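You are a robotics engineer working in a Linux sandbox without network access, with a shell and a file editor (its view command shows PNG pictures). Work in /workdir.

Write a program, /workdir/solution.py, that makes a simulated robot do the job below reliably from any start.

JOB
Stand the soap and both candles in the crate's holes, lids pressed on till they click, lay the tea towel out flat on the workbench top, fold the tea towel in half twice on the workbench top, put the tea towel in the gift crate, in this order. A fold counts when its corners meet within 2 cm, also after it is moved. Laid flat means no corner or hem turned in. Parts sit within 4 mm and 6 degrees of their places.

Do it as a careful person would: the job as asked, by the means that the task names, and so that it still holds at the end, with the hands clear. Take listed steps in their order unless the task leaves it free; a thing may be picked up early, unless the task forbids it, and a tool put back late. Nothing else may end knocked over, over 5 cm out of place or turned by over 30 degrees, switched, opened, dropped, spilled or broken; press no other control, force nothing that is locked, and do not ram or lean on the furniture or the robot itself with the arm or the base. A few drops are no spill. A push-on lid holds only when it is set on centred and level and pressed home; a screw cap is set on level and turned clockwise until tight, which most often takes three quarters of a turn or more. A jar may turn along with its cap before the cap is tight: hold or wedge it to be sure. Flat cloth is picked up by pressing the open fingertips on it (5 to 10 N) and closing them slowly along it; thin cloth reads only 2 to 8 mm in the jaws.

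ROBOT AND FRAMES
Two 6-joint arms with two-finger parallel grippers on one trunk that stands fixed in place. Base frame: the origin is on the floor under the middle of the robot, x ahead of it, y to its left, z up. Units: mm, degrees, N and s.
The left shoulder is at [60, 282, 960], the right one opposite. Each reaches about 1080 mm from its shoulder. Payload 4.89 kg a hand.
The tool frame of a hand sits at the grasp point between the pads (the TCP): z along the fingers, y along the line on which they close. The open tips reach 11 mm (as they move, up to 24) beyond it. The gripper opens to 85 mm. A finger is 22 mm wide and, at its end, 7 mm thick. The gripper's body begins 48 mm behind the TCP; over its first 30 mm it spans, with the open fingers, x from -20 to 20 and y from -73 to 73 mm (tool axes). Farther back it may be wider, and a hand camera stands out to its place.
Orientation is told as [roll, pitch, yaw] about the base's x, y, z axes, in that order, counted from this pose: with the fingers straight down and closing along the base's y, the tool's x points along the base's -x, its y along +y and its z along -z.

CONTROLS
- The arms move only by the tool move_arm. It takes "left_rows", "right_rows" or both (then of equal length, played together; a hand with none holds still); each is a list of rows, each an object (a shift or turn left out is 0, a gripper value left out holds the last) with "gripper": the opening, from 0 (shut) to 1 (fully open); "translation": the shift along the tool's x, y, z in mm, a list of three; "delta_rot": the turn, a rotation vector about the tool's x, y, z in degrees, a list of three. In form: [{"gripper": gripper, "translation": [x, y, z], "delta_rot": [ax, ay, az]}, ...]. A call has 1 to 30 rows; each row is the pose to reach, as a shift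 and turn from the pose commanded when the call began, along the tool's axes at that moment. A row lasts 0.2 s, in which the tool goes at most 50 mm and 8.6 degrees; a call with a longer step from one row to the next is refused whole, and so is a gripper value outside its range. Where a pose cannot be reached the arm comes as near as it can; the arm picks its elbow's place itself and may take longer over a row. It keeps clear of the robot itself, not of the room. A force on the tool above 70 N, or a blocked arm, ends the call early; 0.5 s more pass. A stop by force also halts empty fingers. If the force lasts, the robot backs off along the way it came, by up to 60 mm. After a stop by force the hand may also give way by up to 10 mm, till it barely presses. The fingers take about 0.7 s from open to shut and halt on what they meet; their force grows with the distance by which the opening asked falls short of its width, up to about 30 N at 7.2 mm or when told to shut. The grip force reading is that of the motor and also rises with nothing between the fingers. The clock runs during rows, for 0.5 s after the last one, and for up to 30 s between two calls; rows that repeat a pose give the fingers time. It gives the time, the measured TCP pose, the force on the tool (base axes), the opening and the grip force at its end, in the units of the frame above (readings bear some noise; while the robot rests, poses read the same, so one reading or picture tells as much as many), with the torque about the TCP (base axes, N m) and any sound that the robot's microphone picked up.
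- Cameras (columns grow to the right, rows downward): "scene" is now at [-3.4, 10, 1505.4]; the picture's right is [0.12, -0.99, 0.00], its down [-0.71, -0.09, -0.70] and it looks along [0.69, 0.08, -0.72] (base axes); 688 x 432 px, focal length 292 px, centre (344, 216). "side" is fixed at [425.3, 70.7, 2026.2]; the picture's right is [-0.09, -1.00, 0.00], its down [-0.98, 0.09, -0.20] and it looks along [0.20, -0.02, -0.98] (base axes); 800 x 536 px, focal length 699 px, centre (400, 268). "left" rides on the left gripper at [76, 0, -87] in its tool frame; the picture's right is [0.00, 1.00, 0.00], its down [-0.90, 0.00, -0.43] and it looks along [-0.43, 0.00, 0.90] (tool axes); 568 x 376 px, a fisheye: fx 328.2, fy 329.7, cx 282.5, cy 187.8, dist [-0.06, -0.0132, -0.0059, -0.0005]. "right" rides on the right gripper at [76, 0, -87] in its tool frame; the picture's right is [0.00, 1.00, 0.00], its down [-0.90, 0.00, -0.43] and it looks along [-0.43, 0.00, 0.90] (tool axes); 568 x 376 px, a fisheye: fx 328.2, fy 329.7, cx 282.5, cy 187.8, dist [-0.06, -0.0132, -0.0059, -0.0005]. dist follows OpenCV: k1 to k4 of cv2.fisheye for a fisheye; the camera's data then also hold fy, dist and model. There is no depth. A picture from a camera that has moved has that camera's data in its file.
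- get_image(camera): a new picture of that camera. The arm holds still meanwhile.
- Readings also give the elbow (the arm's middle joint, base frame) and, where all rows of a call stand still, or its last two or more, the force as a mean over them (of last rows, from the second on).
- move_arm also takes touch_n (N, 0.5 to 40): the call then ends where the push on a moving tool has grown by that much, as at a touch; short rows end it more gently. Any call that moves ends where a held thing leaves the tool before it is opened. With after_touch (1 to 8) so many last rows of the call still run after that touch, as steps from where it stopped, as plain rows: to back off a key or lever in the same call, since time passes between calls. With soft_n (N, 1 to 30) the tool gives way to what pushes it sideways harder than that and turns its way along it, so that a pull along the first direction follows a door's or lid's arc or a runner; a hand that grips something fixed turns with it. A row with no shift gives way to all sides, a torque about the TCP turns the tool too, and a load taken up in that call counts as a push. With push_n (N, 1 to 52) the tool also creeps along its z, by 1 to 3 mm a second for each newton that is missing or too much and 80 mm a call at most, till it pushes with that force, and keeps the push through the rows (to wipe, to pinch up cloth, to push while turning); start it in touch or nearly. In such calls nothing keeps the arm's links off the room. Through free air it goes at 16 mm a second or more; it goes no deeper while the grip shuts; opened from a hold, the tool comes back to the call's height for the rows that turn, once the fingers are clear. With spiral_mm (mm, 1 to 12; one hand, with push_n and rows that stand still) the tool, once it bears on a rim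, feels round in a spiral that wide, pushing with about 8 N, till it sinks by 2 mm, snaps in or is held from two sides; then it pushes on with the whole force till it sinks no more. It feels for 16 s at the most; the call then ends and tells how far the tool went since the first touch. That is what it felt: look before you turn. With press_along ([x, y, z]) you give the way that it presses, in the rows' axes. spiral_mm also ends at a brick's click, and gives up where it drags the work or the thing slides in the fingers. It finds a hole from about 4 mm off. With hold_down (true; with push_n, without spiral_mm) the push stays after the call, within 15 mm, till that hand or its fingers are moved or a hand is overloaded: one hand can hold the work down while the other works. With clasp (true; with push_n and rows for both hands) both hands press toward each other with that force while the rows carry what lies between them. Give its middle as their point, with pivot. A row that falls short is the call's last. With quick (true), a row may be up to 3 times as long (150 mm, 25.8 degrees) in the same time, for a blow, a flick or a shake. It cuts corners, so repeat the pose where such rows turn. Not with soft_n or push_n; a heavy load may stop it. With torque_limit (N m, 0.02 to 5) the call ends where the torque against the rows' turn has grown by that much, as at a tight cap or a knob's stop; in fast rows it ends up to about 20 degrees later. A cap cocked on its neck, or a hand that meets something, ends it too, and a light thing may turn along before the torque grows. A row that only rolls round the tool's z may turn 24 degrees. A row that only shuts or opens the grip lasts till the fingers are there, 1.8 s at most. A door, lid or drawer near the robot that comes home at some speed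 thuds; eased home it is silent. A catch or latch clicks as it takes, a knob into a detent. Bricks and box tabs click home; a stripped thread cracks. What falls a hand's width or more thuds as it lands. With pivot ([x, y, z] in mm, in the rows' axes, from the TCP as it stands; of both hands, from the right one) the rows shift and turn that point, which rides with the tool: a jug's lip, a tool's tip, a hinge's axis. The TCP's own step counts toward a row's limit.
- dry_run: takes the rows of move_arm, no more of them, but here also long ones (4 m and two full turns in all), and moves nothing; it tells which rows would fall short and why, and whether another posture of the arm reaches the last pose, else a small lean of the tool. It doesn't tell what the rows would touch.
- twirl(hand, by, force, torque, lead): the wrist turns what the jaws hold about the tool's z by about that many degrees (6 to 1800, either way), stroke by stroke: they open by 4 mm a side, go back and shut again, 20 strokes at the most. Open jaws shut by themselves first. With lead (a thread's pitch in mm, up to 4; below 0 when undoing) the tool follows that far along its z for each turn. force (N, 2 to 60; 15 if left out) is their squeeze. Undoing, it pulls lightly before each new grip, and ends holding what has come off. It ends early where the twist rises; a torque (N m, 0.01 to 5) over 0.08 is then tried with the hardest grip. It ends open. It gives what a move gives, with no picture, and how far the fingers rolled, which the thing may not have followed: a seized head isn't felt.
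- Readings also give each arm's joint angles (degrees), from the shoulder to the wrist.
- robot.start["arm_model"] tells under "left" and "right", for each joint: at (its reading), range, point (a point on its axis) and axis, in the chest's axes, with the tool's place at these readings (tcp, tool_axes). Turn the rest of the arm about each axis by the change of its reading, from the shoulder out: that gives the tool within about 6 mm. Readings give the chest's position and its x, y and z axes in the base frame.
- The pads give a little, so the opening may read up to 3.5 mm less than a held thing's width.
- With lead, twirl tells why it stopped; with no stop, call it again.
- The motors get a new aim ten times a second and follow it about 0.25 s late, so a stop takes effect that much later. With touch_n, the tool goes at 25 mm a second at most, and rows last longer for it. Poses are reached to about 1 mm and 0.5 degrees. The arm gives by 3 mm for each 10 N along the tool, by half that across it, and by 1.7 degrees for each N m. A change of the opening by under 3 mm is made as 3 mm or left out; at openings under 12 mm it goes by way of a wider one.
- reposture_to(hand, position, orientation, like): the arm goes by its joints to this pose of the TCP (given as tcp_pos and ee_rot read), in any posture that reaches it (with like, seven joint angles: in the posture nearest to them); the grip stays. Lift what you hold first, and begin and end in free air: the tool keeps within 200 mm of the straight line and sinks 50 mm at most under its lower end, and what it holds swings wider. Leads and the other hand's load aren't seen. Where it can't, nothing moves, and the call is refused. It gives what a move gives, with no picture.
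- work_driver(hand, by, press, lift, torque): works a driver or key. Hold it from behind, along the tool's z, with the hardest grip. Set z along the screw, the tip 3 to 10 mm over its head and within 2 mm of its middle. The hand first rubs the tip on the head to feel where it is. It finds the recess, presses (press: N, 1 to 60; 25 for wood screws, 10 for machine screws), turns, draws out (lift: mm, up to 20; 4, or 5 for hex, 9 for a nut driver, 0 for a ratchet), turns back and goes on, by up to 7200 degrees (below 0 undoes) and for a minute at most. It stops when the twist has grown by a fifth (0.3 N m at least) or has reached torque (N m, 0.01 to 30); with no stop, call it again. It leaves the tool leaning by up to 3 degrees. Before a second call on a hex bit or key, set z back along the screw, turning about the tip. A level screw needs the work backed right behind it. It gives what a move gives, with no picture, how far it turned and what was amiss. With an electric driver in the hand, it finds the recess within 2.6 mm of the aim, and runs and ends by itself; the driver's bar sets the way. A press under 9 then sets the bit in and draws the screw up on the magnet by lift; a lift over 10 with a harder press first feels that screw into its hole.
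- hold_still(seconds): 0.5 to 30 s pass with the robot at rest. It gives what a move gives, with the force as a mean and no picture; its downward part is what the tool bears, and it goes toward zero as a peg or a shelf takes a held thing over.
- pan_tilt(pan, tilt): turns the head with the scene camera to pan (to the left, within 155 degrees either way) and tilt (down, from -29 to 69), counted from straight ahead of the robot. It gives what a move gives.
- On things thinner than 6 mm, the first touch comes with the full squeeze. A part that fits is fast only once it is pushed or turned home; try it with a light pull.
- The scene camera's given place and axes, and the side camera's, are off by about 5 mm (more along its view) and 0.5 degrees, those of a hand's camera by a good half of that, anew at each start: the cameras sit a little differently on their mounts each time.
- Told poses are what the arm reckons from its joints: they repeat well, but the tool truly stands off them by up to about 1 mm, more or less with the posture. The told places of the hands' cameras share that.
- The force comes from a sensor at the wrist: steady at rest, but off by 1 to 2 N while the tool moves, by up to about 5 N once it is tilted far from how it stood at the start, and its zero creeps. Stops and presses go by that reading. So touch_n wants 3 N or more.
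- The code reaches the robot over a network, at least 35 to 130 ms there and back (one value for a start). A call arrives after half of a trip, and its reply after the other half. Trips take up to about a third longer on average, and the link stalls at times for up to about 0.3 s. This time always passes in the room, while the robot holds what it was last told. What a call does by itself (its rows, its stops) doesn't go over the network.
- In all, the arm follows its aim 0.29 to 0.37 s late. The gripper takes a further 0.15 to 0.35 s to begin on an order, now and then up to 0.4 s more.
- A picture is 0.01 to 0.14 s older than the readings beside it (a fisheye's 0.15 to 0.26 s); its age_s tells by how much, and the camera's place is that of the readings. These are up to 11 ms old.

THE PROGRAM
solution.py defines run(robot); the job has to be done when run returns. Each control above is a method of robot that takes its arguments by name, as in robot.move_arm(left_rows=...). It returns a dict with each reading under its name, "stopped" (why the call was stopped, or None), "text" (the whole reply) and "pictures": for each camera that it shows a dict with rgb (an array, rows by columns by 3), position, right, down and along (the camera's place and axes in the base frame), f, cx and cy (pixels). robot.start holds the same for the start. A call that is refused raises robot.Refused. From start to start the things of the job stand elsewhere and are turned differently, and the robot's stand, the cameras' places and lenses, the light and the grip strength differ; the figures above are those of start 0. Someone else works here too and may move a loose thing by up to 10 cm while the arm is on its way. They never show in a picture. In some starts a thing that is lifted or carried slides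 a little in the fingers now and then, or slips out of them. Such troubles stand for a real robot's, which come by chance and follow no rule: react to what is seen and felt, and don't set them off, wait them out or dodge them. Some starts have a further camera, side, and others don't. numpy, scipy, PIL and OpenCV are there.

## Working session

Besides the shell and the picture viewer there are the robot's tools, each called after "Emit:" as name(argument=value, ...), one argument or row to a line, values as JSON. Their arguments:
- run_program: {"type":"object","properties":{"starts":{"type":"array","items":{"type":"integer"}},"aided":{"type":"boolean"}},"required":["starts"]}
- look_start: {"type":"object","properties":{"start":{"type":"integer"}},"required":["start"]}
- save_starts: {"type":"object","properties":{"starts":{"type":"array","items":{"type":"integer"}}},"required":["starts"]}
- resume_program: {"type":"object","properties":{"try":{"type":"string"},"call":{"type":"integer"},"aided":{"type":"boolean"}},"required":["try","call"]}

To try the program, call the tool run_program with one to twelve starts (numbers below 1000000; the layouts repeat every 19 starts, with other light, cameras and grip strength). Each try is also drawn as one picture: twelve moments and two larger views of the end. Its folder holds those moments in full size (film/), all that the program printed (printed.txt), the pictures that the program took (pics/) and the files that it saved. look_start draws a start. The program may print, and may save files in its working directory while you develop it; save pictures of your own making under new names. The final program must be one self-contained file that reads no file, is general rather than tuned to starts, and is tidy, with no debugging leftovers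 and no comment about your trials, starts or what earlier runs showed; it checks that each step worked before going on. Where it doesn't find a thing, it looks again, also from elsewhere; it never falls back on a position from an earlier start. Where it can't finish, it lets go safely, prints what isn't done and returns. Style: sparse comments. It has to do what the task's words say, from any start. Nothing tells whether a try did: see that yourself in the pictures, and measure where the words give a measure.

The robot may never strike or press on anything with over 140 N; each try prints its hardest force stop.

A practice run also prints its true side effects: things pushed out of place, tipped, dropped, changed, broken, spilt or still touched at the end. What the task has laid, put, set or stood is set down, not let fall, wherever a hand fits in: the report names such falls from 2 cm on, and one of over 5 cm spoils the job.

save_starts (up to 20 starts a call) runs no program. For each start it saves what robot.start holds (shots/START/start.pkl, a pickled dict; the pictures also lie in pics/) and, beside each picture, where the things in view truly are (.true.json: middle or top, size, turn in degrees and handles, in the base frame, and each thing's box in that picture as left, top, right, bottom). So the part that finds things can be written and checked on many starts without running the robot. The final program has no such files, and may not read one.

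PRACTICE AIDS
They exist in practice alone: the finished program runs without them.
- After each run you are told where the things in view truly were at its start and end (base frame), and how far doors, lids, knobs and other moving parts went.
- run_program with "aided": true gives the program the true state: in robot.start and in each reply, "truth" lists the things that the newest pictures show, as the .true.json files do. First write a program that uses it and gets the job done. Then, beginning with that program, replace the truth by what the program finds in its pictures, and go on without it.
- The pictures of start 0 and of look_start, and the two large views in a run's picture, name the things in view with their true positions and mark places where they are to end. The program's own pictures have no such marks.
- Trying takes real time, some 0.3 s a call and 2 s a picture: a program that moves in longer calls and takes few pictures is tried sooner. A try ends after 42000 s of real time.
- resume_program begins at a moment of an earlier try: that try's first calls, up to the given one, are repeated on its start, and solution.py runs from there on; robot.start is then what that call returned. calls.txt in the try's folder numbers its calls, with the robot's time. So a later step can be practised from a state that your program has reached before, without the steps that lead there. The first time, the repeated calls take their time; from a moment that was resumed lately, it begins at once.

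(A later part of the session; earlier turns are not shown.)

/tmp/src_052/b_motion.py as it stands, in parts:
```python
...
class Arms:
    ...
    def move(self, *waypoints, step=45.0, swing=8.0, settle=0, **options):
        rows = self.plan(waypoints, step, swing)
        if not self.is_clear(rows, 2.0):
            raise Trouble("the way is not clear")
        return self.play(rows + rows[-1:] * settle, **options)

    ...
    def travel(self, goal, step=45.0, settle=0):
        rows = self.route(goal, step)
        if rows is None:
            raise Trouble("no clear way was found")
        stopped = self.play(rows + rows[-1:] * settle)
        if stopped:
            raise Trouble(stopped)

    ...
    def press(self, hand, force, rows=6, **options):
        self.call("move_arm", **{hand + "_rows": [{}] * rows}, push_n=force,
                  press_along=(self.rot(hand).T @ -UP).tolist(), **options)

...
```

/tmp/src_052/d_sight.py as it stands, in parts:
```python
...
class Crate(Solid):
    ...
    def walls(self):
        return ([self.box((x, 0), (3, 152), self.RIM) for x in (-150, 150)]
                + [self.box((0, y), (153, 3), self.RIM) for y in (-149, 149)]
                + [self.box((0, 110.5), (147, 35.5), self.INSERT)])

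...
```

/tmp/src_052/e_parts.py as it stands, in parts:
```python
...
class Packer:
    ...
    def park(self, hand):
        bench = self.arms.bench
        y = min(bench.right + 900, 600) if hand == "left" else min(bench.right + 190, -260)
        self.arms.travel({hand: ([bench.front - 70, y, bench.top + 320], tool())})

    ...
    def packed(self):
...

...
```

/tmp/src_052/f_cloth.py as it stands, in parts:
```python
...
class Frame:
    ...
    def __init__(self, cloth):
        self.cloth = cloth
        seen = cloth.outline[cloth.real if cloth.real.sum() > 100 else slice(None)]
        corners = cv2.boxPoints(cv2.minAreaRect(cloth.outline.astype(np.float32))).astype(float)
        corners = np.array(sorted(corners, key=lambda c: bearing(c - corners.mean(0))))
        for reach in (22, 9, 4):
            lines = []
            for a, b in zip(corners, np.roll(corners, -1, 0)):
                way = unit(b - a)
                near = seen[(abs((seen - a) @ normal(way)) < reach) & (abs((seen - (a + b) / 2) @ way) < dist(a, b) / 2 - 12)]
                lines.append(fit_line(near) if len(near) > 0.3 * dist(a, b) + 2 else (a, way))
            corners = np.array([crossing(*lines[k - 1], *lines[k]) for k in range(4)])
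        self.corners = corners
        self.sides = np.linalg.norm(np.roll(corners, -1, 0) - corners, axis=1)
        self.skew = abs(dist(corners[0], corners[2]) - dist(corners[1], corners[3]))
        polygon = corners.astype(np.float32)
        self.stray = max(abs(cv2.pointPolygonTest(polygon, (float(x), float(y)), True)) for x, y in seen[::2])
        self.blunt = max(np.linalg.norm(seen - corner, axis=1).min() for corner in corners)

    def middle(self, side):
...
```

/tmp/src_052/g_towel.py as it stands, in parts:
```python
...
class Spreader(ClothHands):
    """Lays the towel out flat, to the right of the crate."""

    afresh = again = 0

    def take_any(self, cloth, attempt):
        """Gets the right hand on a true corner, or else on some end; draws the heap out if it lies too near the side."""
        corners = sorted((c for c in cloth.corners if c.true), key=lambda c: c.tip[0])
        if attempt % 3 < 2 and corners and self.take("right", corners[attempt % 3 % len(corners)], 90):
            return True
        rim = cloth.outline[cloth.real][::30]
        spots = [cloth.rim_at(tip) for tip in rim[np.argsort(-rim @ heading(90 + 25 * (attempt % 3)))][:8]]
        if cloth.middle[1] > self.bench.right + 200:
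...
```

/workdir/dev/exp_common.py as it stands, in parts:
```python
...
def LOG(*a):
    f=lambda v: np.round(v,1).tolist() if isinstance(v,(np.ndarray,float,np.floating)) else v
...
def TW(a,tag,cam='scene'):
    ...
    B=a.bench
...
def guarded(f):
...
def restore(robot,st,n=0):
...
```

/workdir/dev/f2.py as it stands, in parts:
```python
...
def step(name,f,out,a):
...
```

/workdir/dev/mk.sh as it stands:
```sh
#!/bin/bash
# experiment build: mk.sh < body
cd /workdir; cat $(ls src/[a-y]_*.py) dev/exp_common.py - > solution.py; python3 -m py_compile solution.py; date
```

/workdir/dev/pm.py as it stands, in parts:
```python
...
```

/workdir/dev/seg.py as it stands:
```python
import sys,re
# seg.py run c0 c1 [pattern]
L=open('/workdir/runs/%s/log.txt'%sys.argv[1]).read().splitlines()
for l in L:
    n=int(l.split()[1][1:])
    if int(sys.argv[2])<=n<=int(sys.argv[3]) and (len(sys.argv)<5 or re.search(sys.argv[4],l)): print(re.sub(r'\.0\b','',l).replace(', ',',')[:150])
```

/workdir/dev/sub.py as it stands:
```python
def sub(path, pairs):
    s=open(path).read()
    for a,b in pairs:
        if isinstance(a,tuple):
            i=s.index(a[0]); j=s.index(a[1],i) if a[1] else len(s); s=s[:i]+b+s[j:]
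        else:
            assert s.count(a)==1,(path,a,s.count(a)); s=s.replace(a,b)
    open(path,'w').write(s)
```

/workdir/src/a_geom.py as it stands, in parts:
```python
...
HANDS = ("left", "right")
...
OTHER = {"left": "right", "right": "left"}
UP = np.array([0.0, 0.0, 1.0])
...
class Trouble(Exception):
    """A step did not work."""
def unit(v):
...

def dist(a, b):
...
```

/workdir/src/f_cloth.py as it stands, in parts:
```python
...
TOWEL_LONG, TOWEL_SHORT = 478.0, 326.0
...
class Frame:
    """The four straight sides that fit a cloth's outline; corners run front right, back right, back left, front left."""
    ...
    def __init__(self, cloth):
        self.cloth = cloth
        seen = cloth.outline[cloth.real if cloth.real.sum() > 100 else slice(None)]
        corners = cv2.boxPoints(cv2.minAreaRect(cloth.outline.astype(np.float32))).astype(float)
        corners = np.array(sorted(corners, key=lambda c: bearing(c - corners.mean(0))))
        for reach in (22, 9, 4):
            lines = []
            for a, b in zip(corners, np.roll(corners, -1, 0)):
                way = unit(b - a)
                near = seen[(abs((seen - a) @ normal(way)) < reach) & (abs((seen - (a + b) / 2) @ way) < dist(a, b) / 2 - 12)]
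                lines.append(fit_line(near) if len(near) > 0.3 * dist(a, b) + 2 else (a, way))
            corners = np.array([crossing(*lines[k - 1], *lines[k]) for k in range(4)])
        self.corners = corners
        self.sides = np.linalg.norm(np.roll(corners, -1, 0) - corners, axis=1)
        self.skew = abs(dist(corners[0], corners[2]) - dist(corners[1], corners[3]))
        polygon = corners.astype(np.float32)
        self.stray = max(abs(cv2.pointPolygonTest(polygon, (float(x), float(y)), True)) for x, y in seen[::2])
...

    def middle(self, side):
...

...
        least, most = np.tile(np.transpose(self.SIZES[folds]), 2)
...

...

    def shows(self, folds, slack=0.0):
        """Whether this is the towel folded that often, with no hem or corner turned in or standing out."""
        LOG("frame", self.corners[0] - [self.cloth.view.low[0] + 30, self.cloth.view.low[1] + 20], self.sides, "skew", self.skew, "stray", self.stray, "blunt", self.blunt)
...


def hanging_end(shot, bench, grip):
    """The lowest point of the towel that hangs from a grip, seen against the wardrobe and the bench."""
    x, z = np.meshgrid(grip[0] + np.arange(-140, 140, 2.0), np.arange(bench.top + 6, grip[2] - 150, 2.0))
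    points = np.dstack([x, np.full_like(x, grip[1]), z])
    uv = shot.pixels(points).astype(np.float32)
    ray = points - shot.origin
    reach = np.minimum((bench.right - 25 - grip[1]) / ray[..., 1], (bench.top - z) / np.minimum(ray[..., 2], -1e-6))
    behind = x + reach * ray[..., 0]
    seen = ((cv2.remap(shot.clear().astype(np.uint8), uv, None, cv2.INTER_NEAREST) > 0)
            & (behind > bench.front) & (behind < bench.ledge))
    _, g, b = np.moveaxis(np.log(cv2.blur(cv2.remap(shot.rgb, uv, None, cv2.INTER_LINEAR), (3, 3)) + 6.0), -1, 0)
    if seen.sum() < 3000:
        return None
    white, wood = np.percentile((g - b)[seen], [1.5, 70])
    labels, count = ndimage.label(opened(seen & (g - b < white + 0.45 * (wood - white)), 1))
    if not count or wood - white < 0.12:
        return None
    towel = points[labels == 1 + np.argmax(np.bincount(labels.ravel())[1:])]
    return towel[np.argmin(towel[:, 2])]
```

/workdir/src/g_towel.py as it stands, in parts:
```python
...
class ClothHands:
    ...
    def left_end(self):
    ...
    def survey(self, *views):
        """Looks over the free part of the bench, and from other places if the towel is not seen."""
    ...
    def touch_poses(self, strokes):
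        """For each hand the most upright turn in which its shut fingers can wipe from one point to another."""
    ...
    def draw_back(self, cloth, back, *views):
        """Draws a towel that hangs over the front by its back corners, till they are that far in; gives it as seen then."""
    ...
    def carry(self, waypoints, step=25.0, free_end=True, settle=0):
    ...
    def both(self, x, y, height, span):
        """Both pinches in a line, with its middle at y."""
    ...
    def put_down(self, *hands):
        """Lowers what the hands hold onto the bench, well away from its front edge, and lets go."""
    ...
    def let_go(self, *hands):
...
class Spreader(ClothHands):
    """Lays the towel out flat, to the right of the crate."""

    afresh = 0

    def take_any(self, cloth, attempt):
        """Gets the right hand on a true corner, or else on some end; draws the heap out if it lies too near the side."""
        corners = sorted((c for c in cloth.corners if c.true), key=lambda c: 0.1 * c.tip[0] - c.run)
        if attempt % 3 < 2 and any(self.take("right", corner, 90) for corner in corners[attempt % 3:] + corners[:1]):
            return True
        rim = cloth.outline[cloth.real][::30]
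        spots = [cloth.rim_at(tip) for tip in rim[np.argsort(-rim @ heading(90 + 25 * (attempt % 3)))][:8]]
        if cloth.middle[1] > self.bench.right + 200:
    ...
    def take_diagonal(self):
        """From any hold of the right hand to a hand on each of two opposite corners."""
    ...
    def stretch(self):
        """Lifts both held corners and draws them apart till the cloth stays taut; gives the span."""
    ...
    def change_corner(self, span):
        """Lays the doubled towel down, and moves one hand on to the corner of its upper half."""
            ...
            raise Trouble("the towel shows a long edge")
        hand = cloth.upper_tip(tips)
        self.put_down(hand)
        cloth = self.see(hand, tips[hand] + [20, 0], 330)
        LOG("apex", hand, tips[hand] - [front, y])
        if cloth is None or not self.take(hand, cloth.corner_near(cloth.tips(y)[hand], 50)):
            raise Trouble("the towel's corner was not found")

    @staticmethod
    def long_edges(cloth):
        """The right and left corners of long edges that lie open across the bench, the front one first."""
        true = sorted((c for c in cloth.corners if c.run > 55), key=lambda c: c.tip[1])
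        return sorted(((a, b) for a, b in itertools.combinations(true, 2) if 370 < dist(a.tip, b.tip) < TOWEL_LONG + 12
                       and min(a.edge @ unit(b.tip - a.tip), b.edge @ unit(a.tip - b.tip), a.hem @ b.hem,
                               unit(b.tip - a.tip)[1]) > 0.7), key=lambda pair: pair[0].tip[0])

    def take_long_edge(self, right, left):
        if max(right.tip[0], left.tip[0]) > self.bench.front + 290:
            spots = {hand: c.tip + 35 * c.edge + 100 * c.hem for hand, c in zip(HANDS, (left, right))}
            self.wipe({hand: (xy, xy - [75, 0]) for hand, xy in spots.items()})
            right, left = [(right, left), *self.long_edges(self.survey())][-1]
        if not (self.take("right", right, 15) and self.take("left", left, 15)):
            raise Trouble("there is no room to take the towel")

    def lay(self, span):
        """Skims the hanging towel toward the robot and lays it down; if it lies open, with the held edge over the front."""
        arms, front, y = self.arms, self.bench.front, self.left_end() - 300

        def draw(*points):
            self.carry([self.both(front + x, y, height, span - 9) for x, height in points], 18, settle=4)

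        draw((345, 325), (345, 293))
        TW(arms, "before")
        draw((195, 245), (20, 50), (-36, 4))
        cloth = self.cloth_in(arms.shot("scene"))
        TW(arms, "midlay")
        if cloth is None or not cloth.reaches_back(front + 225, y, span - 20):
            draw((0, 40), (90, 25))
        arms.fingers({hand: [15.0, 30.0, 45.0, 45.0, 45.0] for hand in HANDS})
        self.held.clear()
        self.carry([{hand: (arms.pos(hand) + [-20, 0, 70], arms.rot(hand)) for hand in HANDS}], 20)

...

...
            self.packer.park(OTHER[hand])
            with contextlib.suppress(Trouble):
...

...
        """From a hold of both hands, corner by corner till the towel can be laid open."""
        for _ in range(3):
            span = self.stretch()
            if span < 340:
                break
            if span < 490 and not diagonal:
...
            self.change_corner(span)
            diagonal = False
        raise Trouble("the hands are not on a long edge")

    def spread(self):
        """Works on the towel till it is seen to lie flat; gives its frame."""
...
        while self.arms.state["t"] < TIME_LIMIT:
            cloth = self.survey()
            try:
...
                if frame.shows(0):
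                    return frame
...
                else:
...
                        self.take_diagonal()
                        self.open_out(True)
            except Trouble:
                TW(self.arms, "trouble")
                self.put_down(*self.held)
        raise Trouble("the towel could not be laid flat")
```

View /workdir/viz/m.png

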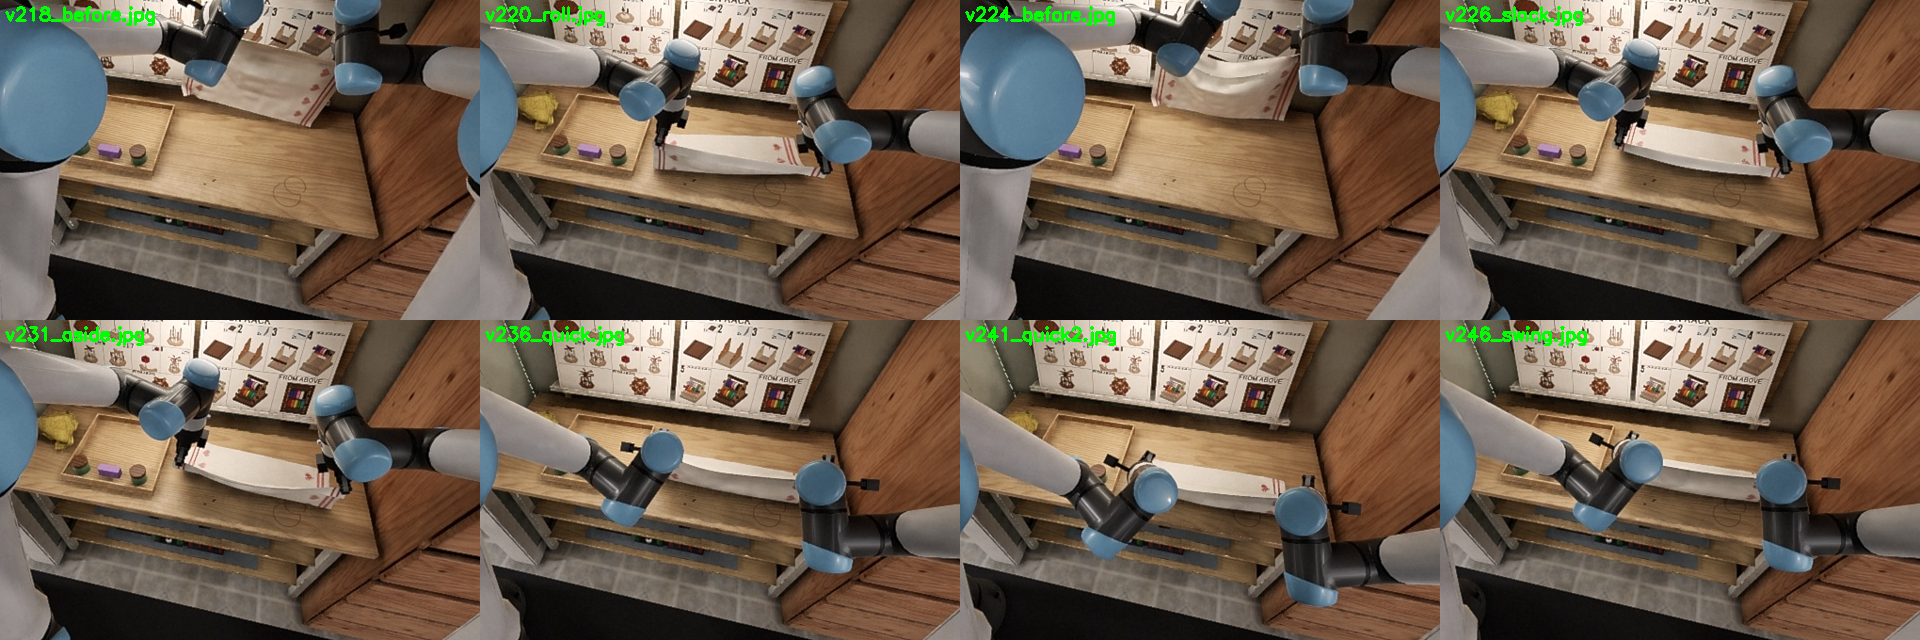

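```bash
cd /workdir/dev; cat > /tmp/e2.py <<'EOF'
from sub import sub
sub('../src/f_cloth.py',[
("        self.blunt = max(np.linalg.norm(seen - corner, axis=1).min() for corner in corners)\n",
 "        self.blunt = np.array([np.linalg.norm(seen - corner, axis=1).min() for corner in corners])\n"),
(("    def shows(self, folds","def hanging_end"),
'''    def fits(self, folds, slack):
        least, most = np.tile(np.transpose(self.SIZES[folds]), 2)
        return (least - slack < self.sides).all() and (self.sides < most + slack).all()

    def ears(self):
        """Which corners are turned in, if it is otherwise about flat."""
        return set(np.flatnonzero(self.blunt > 7.5)) if self.fits(0, 35) and self.blunt.max() < 60 else set()

    def shows(self, folds, slack=0.0):
        """Whether this is the towel folded that often, with no hem or corner turned in or standing out."""
        LOG("frame", self.corners[0] - [self.cloth.view.low[0] + 30, self.cloth.view.low[1] + 20], self.sides, "skew", self.skew, "stray", self.stray, "blunt", self.blunt)
        return self.fits(folds, slack) and max(self.stray, *self.blunt, self.skew / 2.5) < 7.5 + slack


'''),
])
sub('../src/g_towel.py',[
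(("    def open_out(self, diagonal):","        raise Trouble(\"the hands are not on"),
'''    def turn_over(self, span):
        """Lays the hanging towel away from the robot, so that a corner that was tucked under stands up at the front."""
        self.carry([self.both(self.bench.front + x, self.left_end() - 300, height, span - 9)
                    for x, height in ((30, 330), (40, 285), (170, 170), (315, 18))], 18, settle=4)
        self.let_go(*HANDS)

    def brush(self, frame):
        """Flicks the turned-in corners outward, with a fingertip just clear of the bench."""
        for k in frame.ears():
            hand, tip = "right" if k < 2 else "left", frame.corners[k]
            inward = unit(unit(frame.corners[k - 1] - tip) + unit(frame.corners[k - 3] - tip))
            self.packer.park(OTHER[hand])
            with contextlib.suppress(Trouble):
                above, *stroke, away = self.touch_poses({hand: (tip + (2 * frame.blunt[k] + 35) * inward, tip)})
                self.arms.travel(above, settle=2)
                self.arms.move(*({hand: (step[hand][0] + 4 * UP, step[hand][1])} for step in stroke), away, step=8)
        return Frame(self.survey()) if frame.ears() else frame

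    def open_out(self, diagonal, over=False):
        """From a hold of both hands, corner by corner till the towel can be laid open."""
        for _ in range(3):
            span = self.stretch()
            if span < 340:
                break
            if span < 490 and not diagonal:
                return self.turn_over(span) if over else self.lay(span)
            self.change_corner(span)
            diagonal = False
'''),
(("    def spread(self):",None),
'''    def spread(self):
        """Works on the towel till it is seen to lie flat; gives its frame."""
        again, over = 0, False
        while self.arms.state["t"] < TIME_LIMIT:
            cloth = self.survey()
            try:
                frame = self.brush(Frame(self.draw_back(cloth, 342) if np.ptp(cloth.outline[:, 1]) > 340 else cloth))
                if frame.shows(0):
                    return frame
                edges = self.long_edges(frame.cloth) if frame.cloth.area > 0.4 * TOWEL_LONG * TOWEL_SHORT else []
                if edges and again < 3 + over:
                    edge = edges[0 if over else again % len(edges)]
                    again, over = again + 1, not over and bool(frame.ears() & {1, 2})
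                    self.take_long_edge(*edge)
                    self.open_out(False, over)
                else:
                    self.afresh, again, over = self.afresh + 1, 0, False
                    if self.take_any(frame.cloth, self.afresh - 1):
                        self.take_diagonal()
                        self.open_out(True)
            except Trouble:
                TW(self.arms, "trouble")
                self.put_down(*self.held)
        raise Trouble("the towel could not be laid flat")
'''),
("    afresh = again = 0\n","    afresh = 0\n"),
])
EOF
PYTHONPATH=. python3 /tmp/e2.py; cd ..; cat > /tmp/body1.py <<'EOF'
ST={'bench': (418.5, -426.5), 'crate': [617.0, 367.5, 90.2], 'mounts': {'left': [0.2, 3.54, -1.74, 0.14, 0.14, 0.08], 'right': [-0.46, 1.19, 2.84, 0.05, 0.24, 0.04]}}
TIME_LIMIT=680
def main(robot):
    a,P=restore(robot,ST,191)
    for k in P.filled: P.filled[k]=[True]*len(P.filled[k])
    a.bench.loose=P.crate.walls()+P.packed()
    S=Spreader(a,P); B=a.bench
    S.spread()
run=guarded(main)
EOF
bash dev/mk.sh < /tmp/body1.py; grep -n "blunt" src/*.py | cut -c1-120
```

```text
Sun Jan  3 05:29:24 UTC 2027
src/f_cloth.py:232:        self.blunt = np.array([np.linalg.norm(seen - corner, axis=1).min() for corner in corners])
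src/f_cloth.py:248:        return set(np.flatnonzero(self.blunt > 7.5)) if self.fits(0, 35) and self.blunt.max() < 60 el
src/f_cloth.py:252:        LOG("frame", self.corners[0] - [self.cloth.view.low[0] + 30, self.cloth.view.low[1] + 20], se
src/f_cloth.py:253:        return self.fits(folds, slack) and max(self.stray, *self.blunt, self.skew / 2.5) < 7.5 + slac
src/g_towel.py:379:                above, *stroke, away = self.touch_poses({hand: (tip + (2 * frame.blunt[k] + 35) * inw
```

Emit:
resume_program(
  try="055_start33",
  call=191,
  aided=true,
)

```text
start 33: the program ran to its end; ended at 687 s after 110 calls; force stops 0; side effects: none; picture: runs/061_start33/film.png
truly, at the start (base frame, mm): green potted candle middle [626.0, 171.0, 770.0], turned 86.0 degrees; green potted candle middle [638.0, 354.0, 770.0], turned 86.0 degrees; purple soap bar middle [659.0, 261.0, 770.0], turned 94.0 degrees; wooden candle lid middle [724.0, 186.0, 756.0], turned 86.0 degrees; wooden candle lid middle [734.0, 326.0, 756.0], turned 86.0 degrees; tea towel middle [684.0, -299.0, 765.0], its own corners [[678.0, -331.0, 741.0], [769.0, -223.0, 741.0], [653.0, -237.0, 763.0], [548.0, -383.0, 741.0]], 18% lying open; workbench top top [648.0, 160.0, 740.0], turned -90.0 degrees; gift crate top [679.0, 259.0, 746.0], turned 86.0 degrees; candle pyramid leaflet middle [851.0, 380.0, 991.0], turned -90.0 degrees; ribbon rack leaflet middle [851.0, -60.0, 991.0], turned -90.0 degrees; gift crate middle [644.0, 262.0, 756.0], turned 86.0 degrees; yellow baby t-shirt middle [678.0, 650.0, 763.0], its own corners (two of the hem, then the upper outer ends) [[734.0, 601.0, 775.0], [582.0, 600.0, 742.0], [664.0, 746.0, 741.0], [753.0, 618.0, 767.0]], the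 middle of its top edge [745.0, 605.0, 742.0], 25% lying open
truly, at the end (base frame, mm): green potted candle middle [507.0, 270.0, 770.0], turned 90.0 degrees; green potted candle middle [507.0, 464.0, 770.0], turned 105.0 degrees; purple soap bar middle [506.0, 366.0, 770.0], turned 90.0 degrees; wooden candle lid middle [507.0, 270.0, 797.0], turned 90.0 degrees; wooden candle lid middle [507.0, 464.0, 797.0], turned 86.0 degrees; tea towel middle [487.0, -82.0, 749.0], its own corners [[548.0, -295.0, 741.0], [489.0, 151.0, 741.0], [568.0, 120.0, 741.0], [481.0, -323.0, 741.0]], 27% lying open; workbench top top [648.0, 160.0, 740.0], turned -90.0 degrees; gift crate top [652.0, 366.0, 746.0], turned 90.0 degrees; gift crate middle [617.0, 366.0, 756.0], turned 90.0 degrees; paint bottle middle [472.0, -586.0, 739.0], turned -163.0 degrees; paint bottle middle [473.0, -629.0, 739.0], turned 145.0 degrees; paint bottle middle [473.0, -671.0, 739.0], turned 150.0 degrees; paint bottle middle [473.0, -712.0, 739.0], turned -160.0 degrees; ribbon rack leaflet middle [851.0, -60.0, 991.0], turned -90.0 degrees
```

```bash
cd /workdir; python3 dev/seg.py 061_start33 185 435 'TW|frame|TROUBLE|CRASH|span|open'; ls runs/061_start33/v*survey*
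```

```text
422 c195 TW survey [[338,90,1],[298,534,1],[12,562,3],[14,92,1]] 1 10
440 c202 TW survey [[338,90,1],[302,534,1],[12,562,3],[14,92,1]] 1 10
440 c202 frame [14.5,91.3] [325.6,480.4,328.3,476.5] skew 0.4 stray 19.2 blunt [3.2,3,27.3,3.9]
484 c218 span 458.3 True [[-0,-3,-1],[1,3,-0]] [2.9,2.4]
491 c221 span 458.8 True [[-0,-3,-0],[0,3,-0]] [2.9,2.4]
519 c232 TW survey [[66,106,6],[80,568,29],[324,584,5],[292,112,3]] 0.9 29
519 c232 frame [61.9,107] [274.8,477,299.3,479.6] skew 14.3 stray 15.3 blunt [4.6,2,1.9,21]
537 c241 TW survey [[34,104,6],[30,566,25],[250,582,5],[240,112,4]] 0.8 25
570 c255 span 468.4 True [[0,-2,-1],[0,3,-1]] [2.9,2.9]
577 c258 span 468.5 True [[0,-2,-1],[0,3,-0]] [2.9,2.9]
586 c262 TW before [[342,106,42],[328,564,52],[338,580,300],[338,112,305]] 0.1 305
595 c266 TW midlay [[188,106,1],[146,550,1],[-36,578,14],[-34,108,17]] 0.7 17
595 c266 open 368 [-38,-37]
611 c273 TW survey [[188,108,1],[146,550,1],[134,570,6],[122,106,2]] 0.5 34
611 c273 frame [25.5,99.9] [171.3,476.6,168.2,482.7] skew 6.7 stray 21.3 blunt [3,7.1,30.9,1.4]
653 c287 span 474.2 True [[0,-3,-1],[0,4,0]] [6.4,2.4]
660 c290 span 474.3 True [[0,-3,-1],[0,3,-0]] [6.4,2.4]
670 c294 TW before [[344,122,108],[328,578,179],[360,582,181],[360,106,179]] 0.1 299
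678 c298 TW midlay [[122,128,1],[12,564,4],[70,574,10],[48,100,1]] 0.4 20
678 c298 open 377 [-38,-38]
687 c301 TROUBLE the towel could not be laid flat
687 c301 CRASH Trouble('the towel could not be laid flat') run:2431 main:2447 spread:2051
runs/061_start33/v195_survey.jpg
runs/061_start33/v202_survey.jpg
runs/061_start33/v232_survey.jpg
runs/061_start33/v241_survey.jpg
runs/061_start33/v273_survey.jpg
```

```bash
cd /workdir; python3 dev/seg.py 061_start33 228 265; python3 dev/pm.py 3 640 061_start33:232,241,262,266,273,294
```

```text
519 c232 TW survey [[66,106,6],[80,568,29],[324,584,5],[292,112,3]] 0.9 29
519 c232 frame [61.9,107] [274.8,477,299.3,479.6] skew 14.3 stray 15.3 blunt [4.6,2,1.9,21]
529 c236 wiped [[1.2,0.1,1.3],[0.8,-1.1,2.1]] [[2,0,6],[2,1,6]]
537 c241 TW survey [[34,104,6],[30,566,25],[250,582,5],[240,112,4]] 0.8 25
540 c243 take right [277.8,103.8] True False [-6.4,6.8]
548 c246 pinched right 42 0 30 3.5
552 c248 take left [282,588.3] True False [-0.3,-12.3]
559 c251 pinched left 42 0 0 2.9
570 c255 span 468.4 True [[0,-2,-1],[0,3,-1]] [2.9,2.9]
577 c258 span 468.5 True [[0,-2,-1],[0,3,-0]] [2.9,2.9]
586 c262 TW before [[342,106,42],[328,564,52],[338,580,300],[338,112,305]] 0.1 305
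```

View /workdir/viz/m.png

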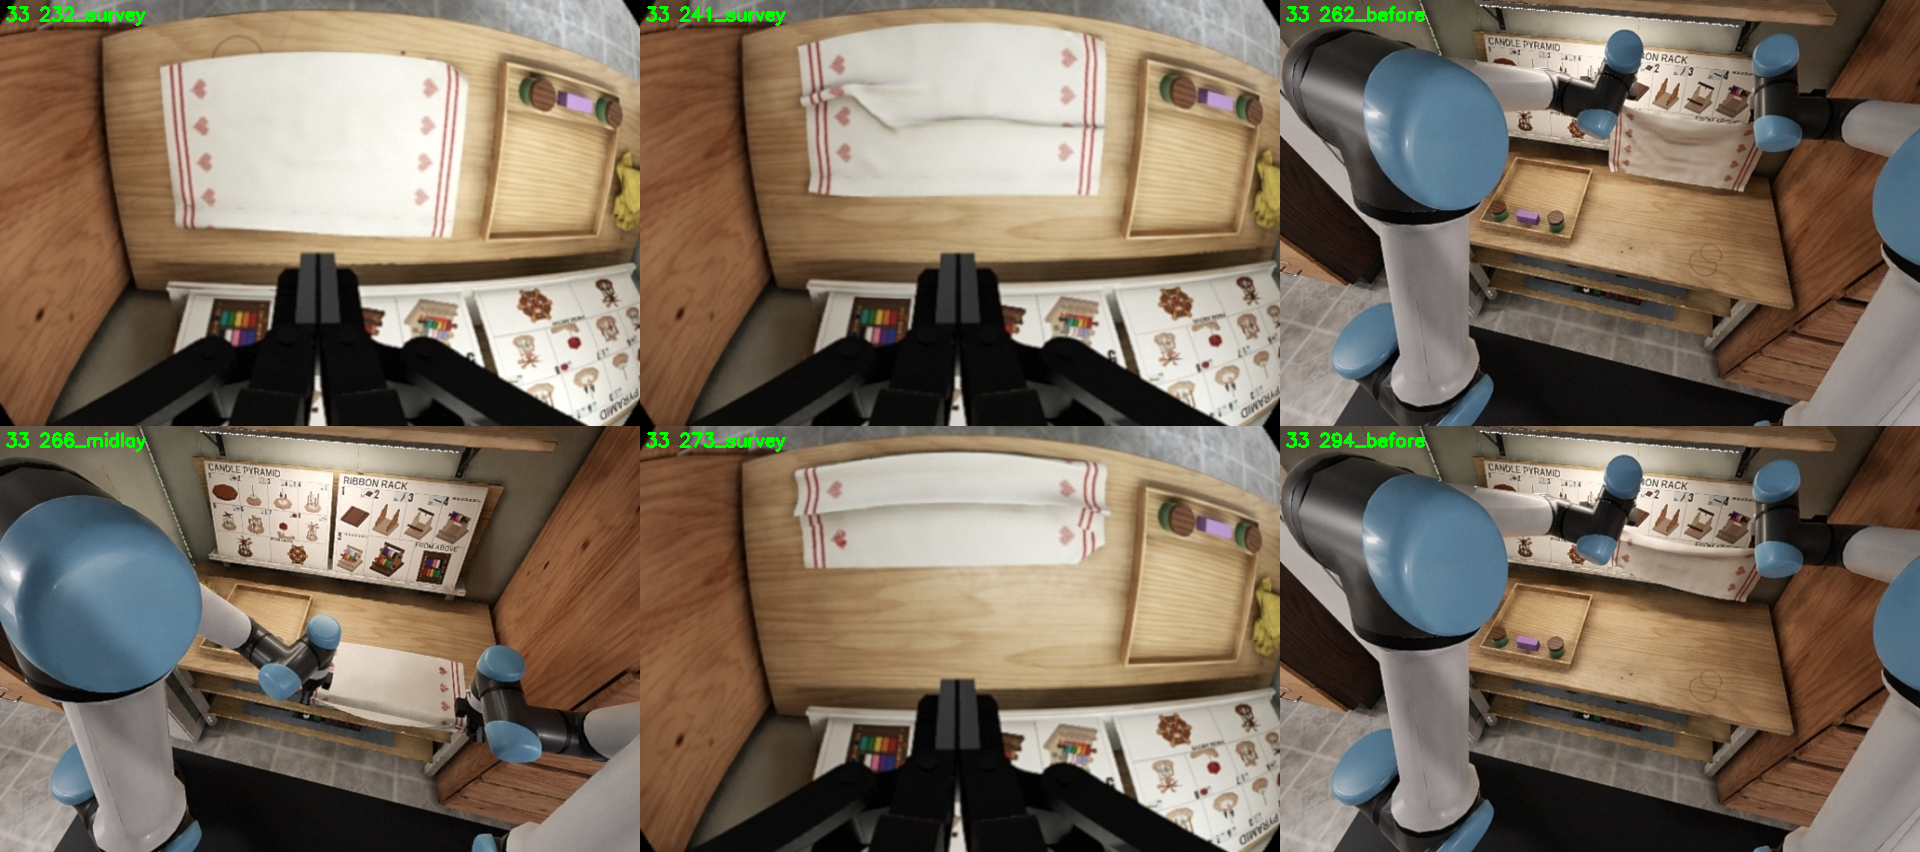

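```bash
cd /workdir/dev; cat > /tmp/e3.py <<'EOF'
from sub import sub
sub('../src/f_cloth.py',[("self.fits(0, 35)","self.fits(0, 70)")])
sub('../src/g_towel.py',[
("    afresh = 0\n","    afresh = 0\n    doubled = None\n"),
('''            draw((0, 40), (90, 25))
''','''            draw((0, 40), (90, 25))
            self.doubled = "front"
'''),
('''        self.let_go(*HANDS)

    def brush''','''        self.let_go(*HANDS)
        self.doubled = "back"

    def brush'''),
(("    @staticmethod\n    def long_edges","    def take_long_edge"),
'''    @staticmethod
    def long_edges(cloth):
        """The right and left corners of the long edges that lie open across the bench, at the front and at the back."""
        true = sorted((c for c in cloth.corners if c.run > 55), key=lambda c: c.tip[1])
        return {"front" if a.hem[0] > 0 else "back": (a, b) for a, b in itertools.combinations(true, 2)
                if 370 < dist(a.tip, b.tip) < TOWEL_LONG + 12 and cloth.area > 0.4 * TOWEL_LONG * TOWEL_SHORT
                and min(a.edge @ unit(b.tip - a.tip), b.edge @ unit(a.tip - b.tip), a.hem @ b.hem, unit(b.tip - a.tip)[1]) > 0.7}

'''),
("[(right, left), *self.long_edges(self.survey())][-1]",'self.long_edges(self.survey()).get("back", (right, left))'),
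(("    def spread(self):",None),
'''    def spread(self):
        """Works on the towel till it is seen to lie flat; gives its frame."""
        again = 0
        while self.arms.state["t"] < TIME_LIMIT:
            cloth, doubled, self.doubled = self.survey(), self.doubled, None
            try:
                frame = self.brush(Frame(self.draw_back(cloth, 342) if np.ptp(cloth.outline[:, 1]) > 340 else cloth))
                if frame.shows(0):
                    return frame
                edges = self.long_edges(frame.cloth)
                sides = [side for side in ("front", "back") if side in edges and side != doubled]
                if sides and again < 3 + (doubled == "back"):
                    over = "front" in sides and not doubled and bool(frame.ears() & {1, 2})
                    side, again = "front" if over else sides[again % len(sides)], again + 1
                    self.take_long_edge(*edges[side])
                    self.open_out(False, over)
                else:
                    self.afresh, again = self.afresh + 1, 0
                    if self.take_any(frame.cloth, self.afresh - 1):
                        self.take_diagonal()
                        self.open_out(True)
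            except Trouble:
                TW(self.arms, "trouble")
                self.put_down(*self.held)
        raise Trouble("the towel could not be laid flat")
'''),
])
EOF
PYTHONPATH=. python3 /tmp/e3.py; cd ..; sed -i 's/TIME_LIMIT=680/TIME_LIMIT=660/' /tmp/body1.py;  bash dev/mk.sh < /tmp/body1.py
```

```text
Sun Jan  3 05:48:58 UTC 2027
```

Emit:
resume_program(
  try="055_start33",
  call=191,
  aided=true,
)

```text
start 33: the program ran to its end; ended at 684 s after 105 calls; force stops 0; side effects: none; picture: runs/062_start33/film.png
truly, at the start (base frame, mm): green potted candle middle [626.0, 171.0, 770.0], turned 86.0 degrees; green potted candle middle [638.0, 354.0, 770.0], turned 86.0 degrees; purple soap bar middle [659.0, 261.0, 770.0], turned 94.0 degrees; wooden candle lid middle [724.0, 186.0, 756.0], turned 86.0 degrees; wooden candle lid middle [734.0, 326.0, 756.0], turned 86.0 degrees; tea towel middle [684.0, -299.0, 765.0], its own corners [[678.0, -331.0, 741.0], [769.0, -223.0, 741.0], [653.0, -237.0, 763.0], [548.0, -383.0, 741.0]], 18% lying open; workbench top top [648.0, 160.0, 740.0], turned -90.0 degrees; gift crate top [679.0, 259.0, 746.0], turned 86.0 degrees; candle pyramid leaflet middle [851.0, 380.0, 991.0], turned -90.0 degrees; ribbon rack leaflet middle [851.0, -60.0, 991.0], turned -90.0 degrees; gift crate middle [644.0, 262.0, 756.0], turned 86.0 degrees; yellow baby t-shirt middle [678.0, 650.0, 763.0], its own corners (two of the hem, then the upper outer ends) [[734.0, 601.0, 775.0], [582.0, 600.0, 742.0], [664.0, 746.0, 741.0], [753.0, 618.0, 767.0]], the middle of its top edge [745.0, 605.0, 742.0], 25% lying open
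truly, at the end (base frame, mm): green potted candle middle [507.0, 270.0, 770.0], turned 90.0 degrees; green potted candle middle [507.0, 464.0, 770.0], turned 105.0 degrees; purple soap bar middle [506.0, 366.0, 770.0], turned 90.0 degrees; wooden candle lid middle [507.0, 270.0, 797.0], turned 90.0 degrees; wooden candle lid middle [507.0, 464.0, 797.0], turned 86.0 degrees; tea towel middle [529.0, -97.0, 750.0], its own corners [[661.0, -312.0, 741.0], [540.0, 43.0, 741.0], [497.0, 145.0, 741.0], [488.0, -323.0, 757.0]], 45% lying open; workbench top top [648.0, 160.0, 740.0], turned -90.0 degrees; gift crate top [652.0, 366.0, 746.0], turned 90.0 degrees; gift crate middle [617.0, 366.0, 756.0], turned 90.0 degrees; paint bottle middle [472.0, -586.0, 739.0], turned -163.0 degrees; paint bottle middle [473.0, -629.0, 739.0], turned 145.0 degrees; paint bottle middle [473.0, -671.0, 739.0], turned 150.0 degrees; ribbon rack leaflet middle [851.0, -60.0, 991.0], turned -90.0 degrees; paint bottle middle [473.0, -712.0, 739.0], turned -160.0 degrees
```

```bash
cd /workdir; python3 dev/seg.py 062_start33 185 435 'TW|frame|TROUBLE|CRASH|span|open'; ls runs/062_start33/v*survey*
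```

```text
422 c195 TW survey [[338,90,1],[298,534,1],[12,562,3],[14,92,1]] 1 10
440 c202 TW survey [[338,90,1],[302,534,1],[12,562,3],[14,92,1]] 1 10
440 c202 frame [14.3,90.8] [325.4,480.3,328.6,476.4] skew 0.5 stray 19.1 blunt [3.6,2.3,27.4,3.9]
482 c216 span 462 True [[0,-3,-0],[0,3,-0]] [2.9,2.4]
489 c219 span 461.7 True [[0,-2,-1],[-0,3,-0]] [2.9,2.4]
516 c230 TW survey [[66,106,6],[84,566,29],[312,584,4],[292,110,3]] 0.8 29
533 c237 TW survey [[24,166,6],[44,610,29],[270,640,4],[254,176,3]] 0.8 29
533 c237 frame [19.6,167.1] [276.4,452.4,286.6,466] skew 0.2 stray 13.4 blunt [4.6,2.7,10.4,19.2]
555 c247 TW hang [[178,314,554],[124,282,136],[232,408,39],[266,314,307]] 0.1 581
570 c251 TW trail [[168,114,409],[170,142,1],[248,344,1],[234,54,160]] 0.2 435
602 c262 span 572.8 True [[0,-4,-1],[0,4,0]] [2.4,2.4]
615 c268 TW laid [[294,32,47],[110,440,20],[302,626,56],[130,218,1]] 0.5 72
651 c282 span 443.4 True [[0,-3,-1],[-0,3,-1]] [2.4,2.9]
658 c285 span 444 True [[-0,-3,-1],[0,3,-0]] [2.4,2.9]
667 c289 TW before [[368,116,26],[310,520,129],[352,574,287],[334,104,284]] 0.1 309
676 c293 TW midlay [[242,120,1],[106,468,1],[-34,574,-6],[-38,102,-13]] 0.7 38
676 c293 open 339 [-38,11]
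684 c296 TROUBLE the towel could not be laid flat
684 c296 CRASH Trouble('the towel could not be laid flat') run:2435 main:2451 spread:2055
runs/062_start33/v195_survey.jpg
runs/062_start33/v202_survey.jpg
runs/062_start33/v230_survey.jpg
runs/062_start33/v237_survey.jpg
```

```bash
cd /workdir/dev; cat > /tmp/e4.py <<'EOF'
from sub import sub
sub('../src/g_towel.py',[
(("                above, *stroke, away = self.touch_poses","        return Frame(self.survey()) if"),
'''                above, *stroke, away = self.touch_poses({hand: (tip + (2 * frame.blunt[k] + 35) * inward, tip + 14 * inward)})
                self.arms.travel(above, settle=2)
                self.arms.move(*({hand: (step[hand][0] + 9 * UP, step[hand][1])} for step in stroke), step=8, settle=2)
                TW(self.arms, "brushed", hand)
                self.arms.press(hand, 5)
                self.arms.move(away, step=15)
'''),
('"""Flicks the turned-in corners outward, with a fingertip just clear of the bench."""','"""Flicks the turned-in corners outward with a fingertip just clear of the cloth, and presses them flat."""'),
])
EOF
PYTHONPATH=. python3 /tmp/e4.py; cd ..; sed -n 226,232p runs/062_start33/calls.txt; cat > /tmp/body2.py <<'EOF'
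ST={'bench': (418.5, -426.5), 'crate': [617.0, 367.5, 90.2], 'mounts': {'left': [0.2, 3.54, -1.74, 0.14, 0.14, 0.08], 'right': [-0.46, 1.19, 2.84, 0.05, 0.24, 0.04]}}
TIME_LIMIT=640
def main(robot):
    a,P=restore(robot,ST,230)
    for k in P.filled: P.filled[k]=[True]*len(P.filled[k])
    a.bench.loose=P.crate.walls()+P.packed()
    S=Spreader(a,P); B=a.bench; S.doubled='back'
    S.spread()
run=guarded(main)
EOF
bash dev/mk.sh < /tmp/body2.py
```

```text
226 508.7 s move_arm
227 512.1 s move_arm
228 516.4 s move_arm
229 516.4 s get_image
230 516.7 s get_image
231 519.0 s move_arm
232 522.3 s move_arm
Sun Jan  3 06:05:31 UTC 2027
```

```bash
cd /workdir; grep -n "brushed" src/g_towel.py; sed -i 's/TIME_LIMIT=660/TIME_LIMIT=600/' /tmp/body1.py; bash dev/mk.sh < /tmp/body1.py
```

```text
385:                TW(self.arms, "brushed", hand)
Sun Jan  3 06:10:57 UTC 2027
```

Emit:
resume_program(
  try="055_start33",
  call=191,
  aided=true,
)

```text
start 33: the program ran to its end; ended at 642 s after 101 calls; force stops 0; side effects: none; picture: runs/063_start33/film.png
truly, at the start (base frame, mm): green potted candle middle [626.0, 171.0, 770.0], turned 86.0 degrees; green potted candle middle [638.0, 354.0, 770.0], turned 86.0 degrees; purple soap bar middle [659.0, 261.0, 770.0], turned 94.0 degrees; wooden candle lid middle [724.0, 186.0, 756.0], turned 86.0 degrees; wooden candle lid middle [734.0, 326.0, 756.0], turned 86.0 degrees; tea towel middle [684.0, -299.0, 765.0], its own corners [[678.0, -331.0, 741.0], [769.0, -223.0, 741.0], [653.0, -237.0, 763.0], [548.0, -383.0, 741.0]], 18% lying open; workbench top top [648.0, 160.0, 740.0], turned -90.0 degrees; gift crate top [679.0, 259.0, 746.0], turned 86.0 degrees; candle pyramid leaflet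 middle [851.0, 380.0, 991.0], turned -90.0 degrees; ribbon rack leaflet middle [851.0, -60.0, 991.0], turned -90.0 degrees; gift crate middle [644.0, 262.0, 756.0], turned 86.0 degrees; yellow baby t-shirt middle [678.0, 650.0, 763.0], its own corners (two of the hem, then the upper outer ends) [[734.0, 601.0, 775.0], [582.0, 600.0, 742.0], [664.0, 746.0, 741.0], [753.0, 618.0, 767.0]], the middle of its top edge [745.0, 605.0, 742.0], 25% lying open
truly, at the end (base frame, mm): green potted candle middle [507.0, 270.0, 770.0], turned 90.0 degrees; green potted candle middle [507.0, 464.0, 770.0], turned 105.0 degrees; purple soap bar middle [506.0, 366.0, 770.0], turned 90.0 degrees; wooden candle lid middle [507.0, 270.0, 797.0], turned 90.0 degrees; wooden candle lid middle [507.0, 464.0, 797.0], turned 86.0 degrees; tea towel middle [593.0, -80.0, 741.0], its own corners [[432.0, -318.0, 746.0], [431.0, 152.0, 750.0], [755.0, 159.0, 741.0], [759.0, -315.0, 741.0]], 100% lying open; workbench top top [648.0, 160.0, 740.0], turned -90.0 degrees; gift crate top [652.0, 366.0, 746.0], turned 90.0 degrees; ribbon rack leaflet middle [851.0, -60.0, 991.0], turned -90.0 degrees; gift crate middle [617.0, 366.0, 756.0], turned 90.0 degrees
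```

```bash
cd /workdir; d=$(ls -d runs/*_start33 | tail -1); python3 dev/seg.py ${d#runs/} 185 435 'TW|frame|TROUBLE|CRASH|span|open'
```

```text
422 c195 TW survey [[338,90,1],[298,534,1],[12,562,3],[14,92,1]] 1 10
433 c199 TW brushed [[338,90,1],[298,534,1],[12,562,3],[14,92,1]] 1 10
442 c205 TW survey [[338,90,1],[298,534,1],[12,562,3],[14,92,1]] 1 10
442 c205 frame [15,90.9] [325.9,480.9,328.2,476] skew 0.2 stray 20.6 blunt [3.8,3.1,28.3,3.7]
476 c219 span 461.9 True [[-0,-2,-1],[0,3,-1]] [2.4,2.4]
483 c222 span 461.8 True [[0,-3,-0],[-0,3,-1]] [2.4,2.4]
510 c233 TW survey [[46,108,6],[78,566,31],[314,582,5],[300,110,4]] 0.9 31
520 c237 TW brushed [[40,118,6],[44,594,19],[306,590,4],[294,120,4]] 0.9 19
530 c243 TW survey [[40,118,6],[52,590,23],[306,590,4],[294,120,4]] 0.9 23
530 c243 frame [36.1,119.2] [294.9,477.7,294.9,480.4] skew 1 stray 6.3 blunt [3.4,2.4,0.6,8]
568 c257 span 466.4 True [[0,-3,-1],[0,3,-1]] [2.4,2.4]
574 c260 span 466.5 True [[0,-3,-1],[-0,3,-0]] [2.4,2.4]
584 c264 TW before [[348,104,271],[346,578,274],[366,588,20],[342,116,8]] 0.1 302
593 c268 TW midlay [[-46,110,-16],[-44,578,-14],[238,586,1],[242,110,1]] 0.9 17
593 c268 open 366 [11,17.1]
605 c274 TW survey [[-20,112,-71],[-26,570,-76],[236,584,1],[240,110,1]] 0.8 6
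625 c283 TW survey [[8,110,6],[10,580,10],[332,584,1],[336,108,1]] 1 10
642 c292 TW survey [[14,108,6],[12,578,10],[336,586,1],[340,112,1]] 1 10
642 c292 frame [13.5,107.1] [327.3,479.7,329.7,476.7] skew 4.9 stray 3.4 blunt [3.2,2.3,2.6,3.4]
```

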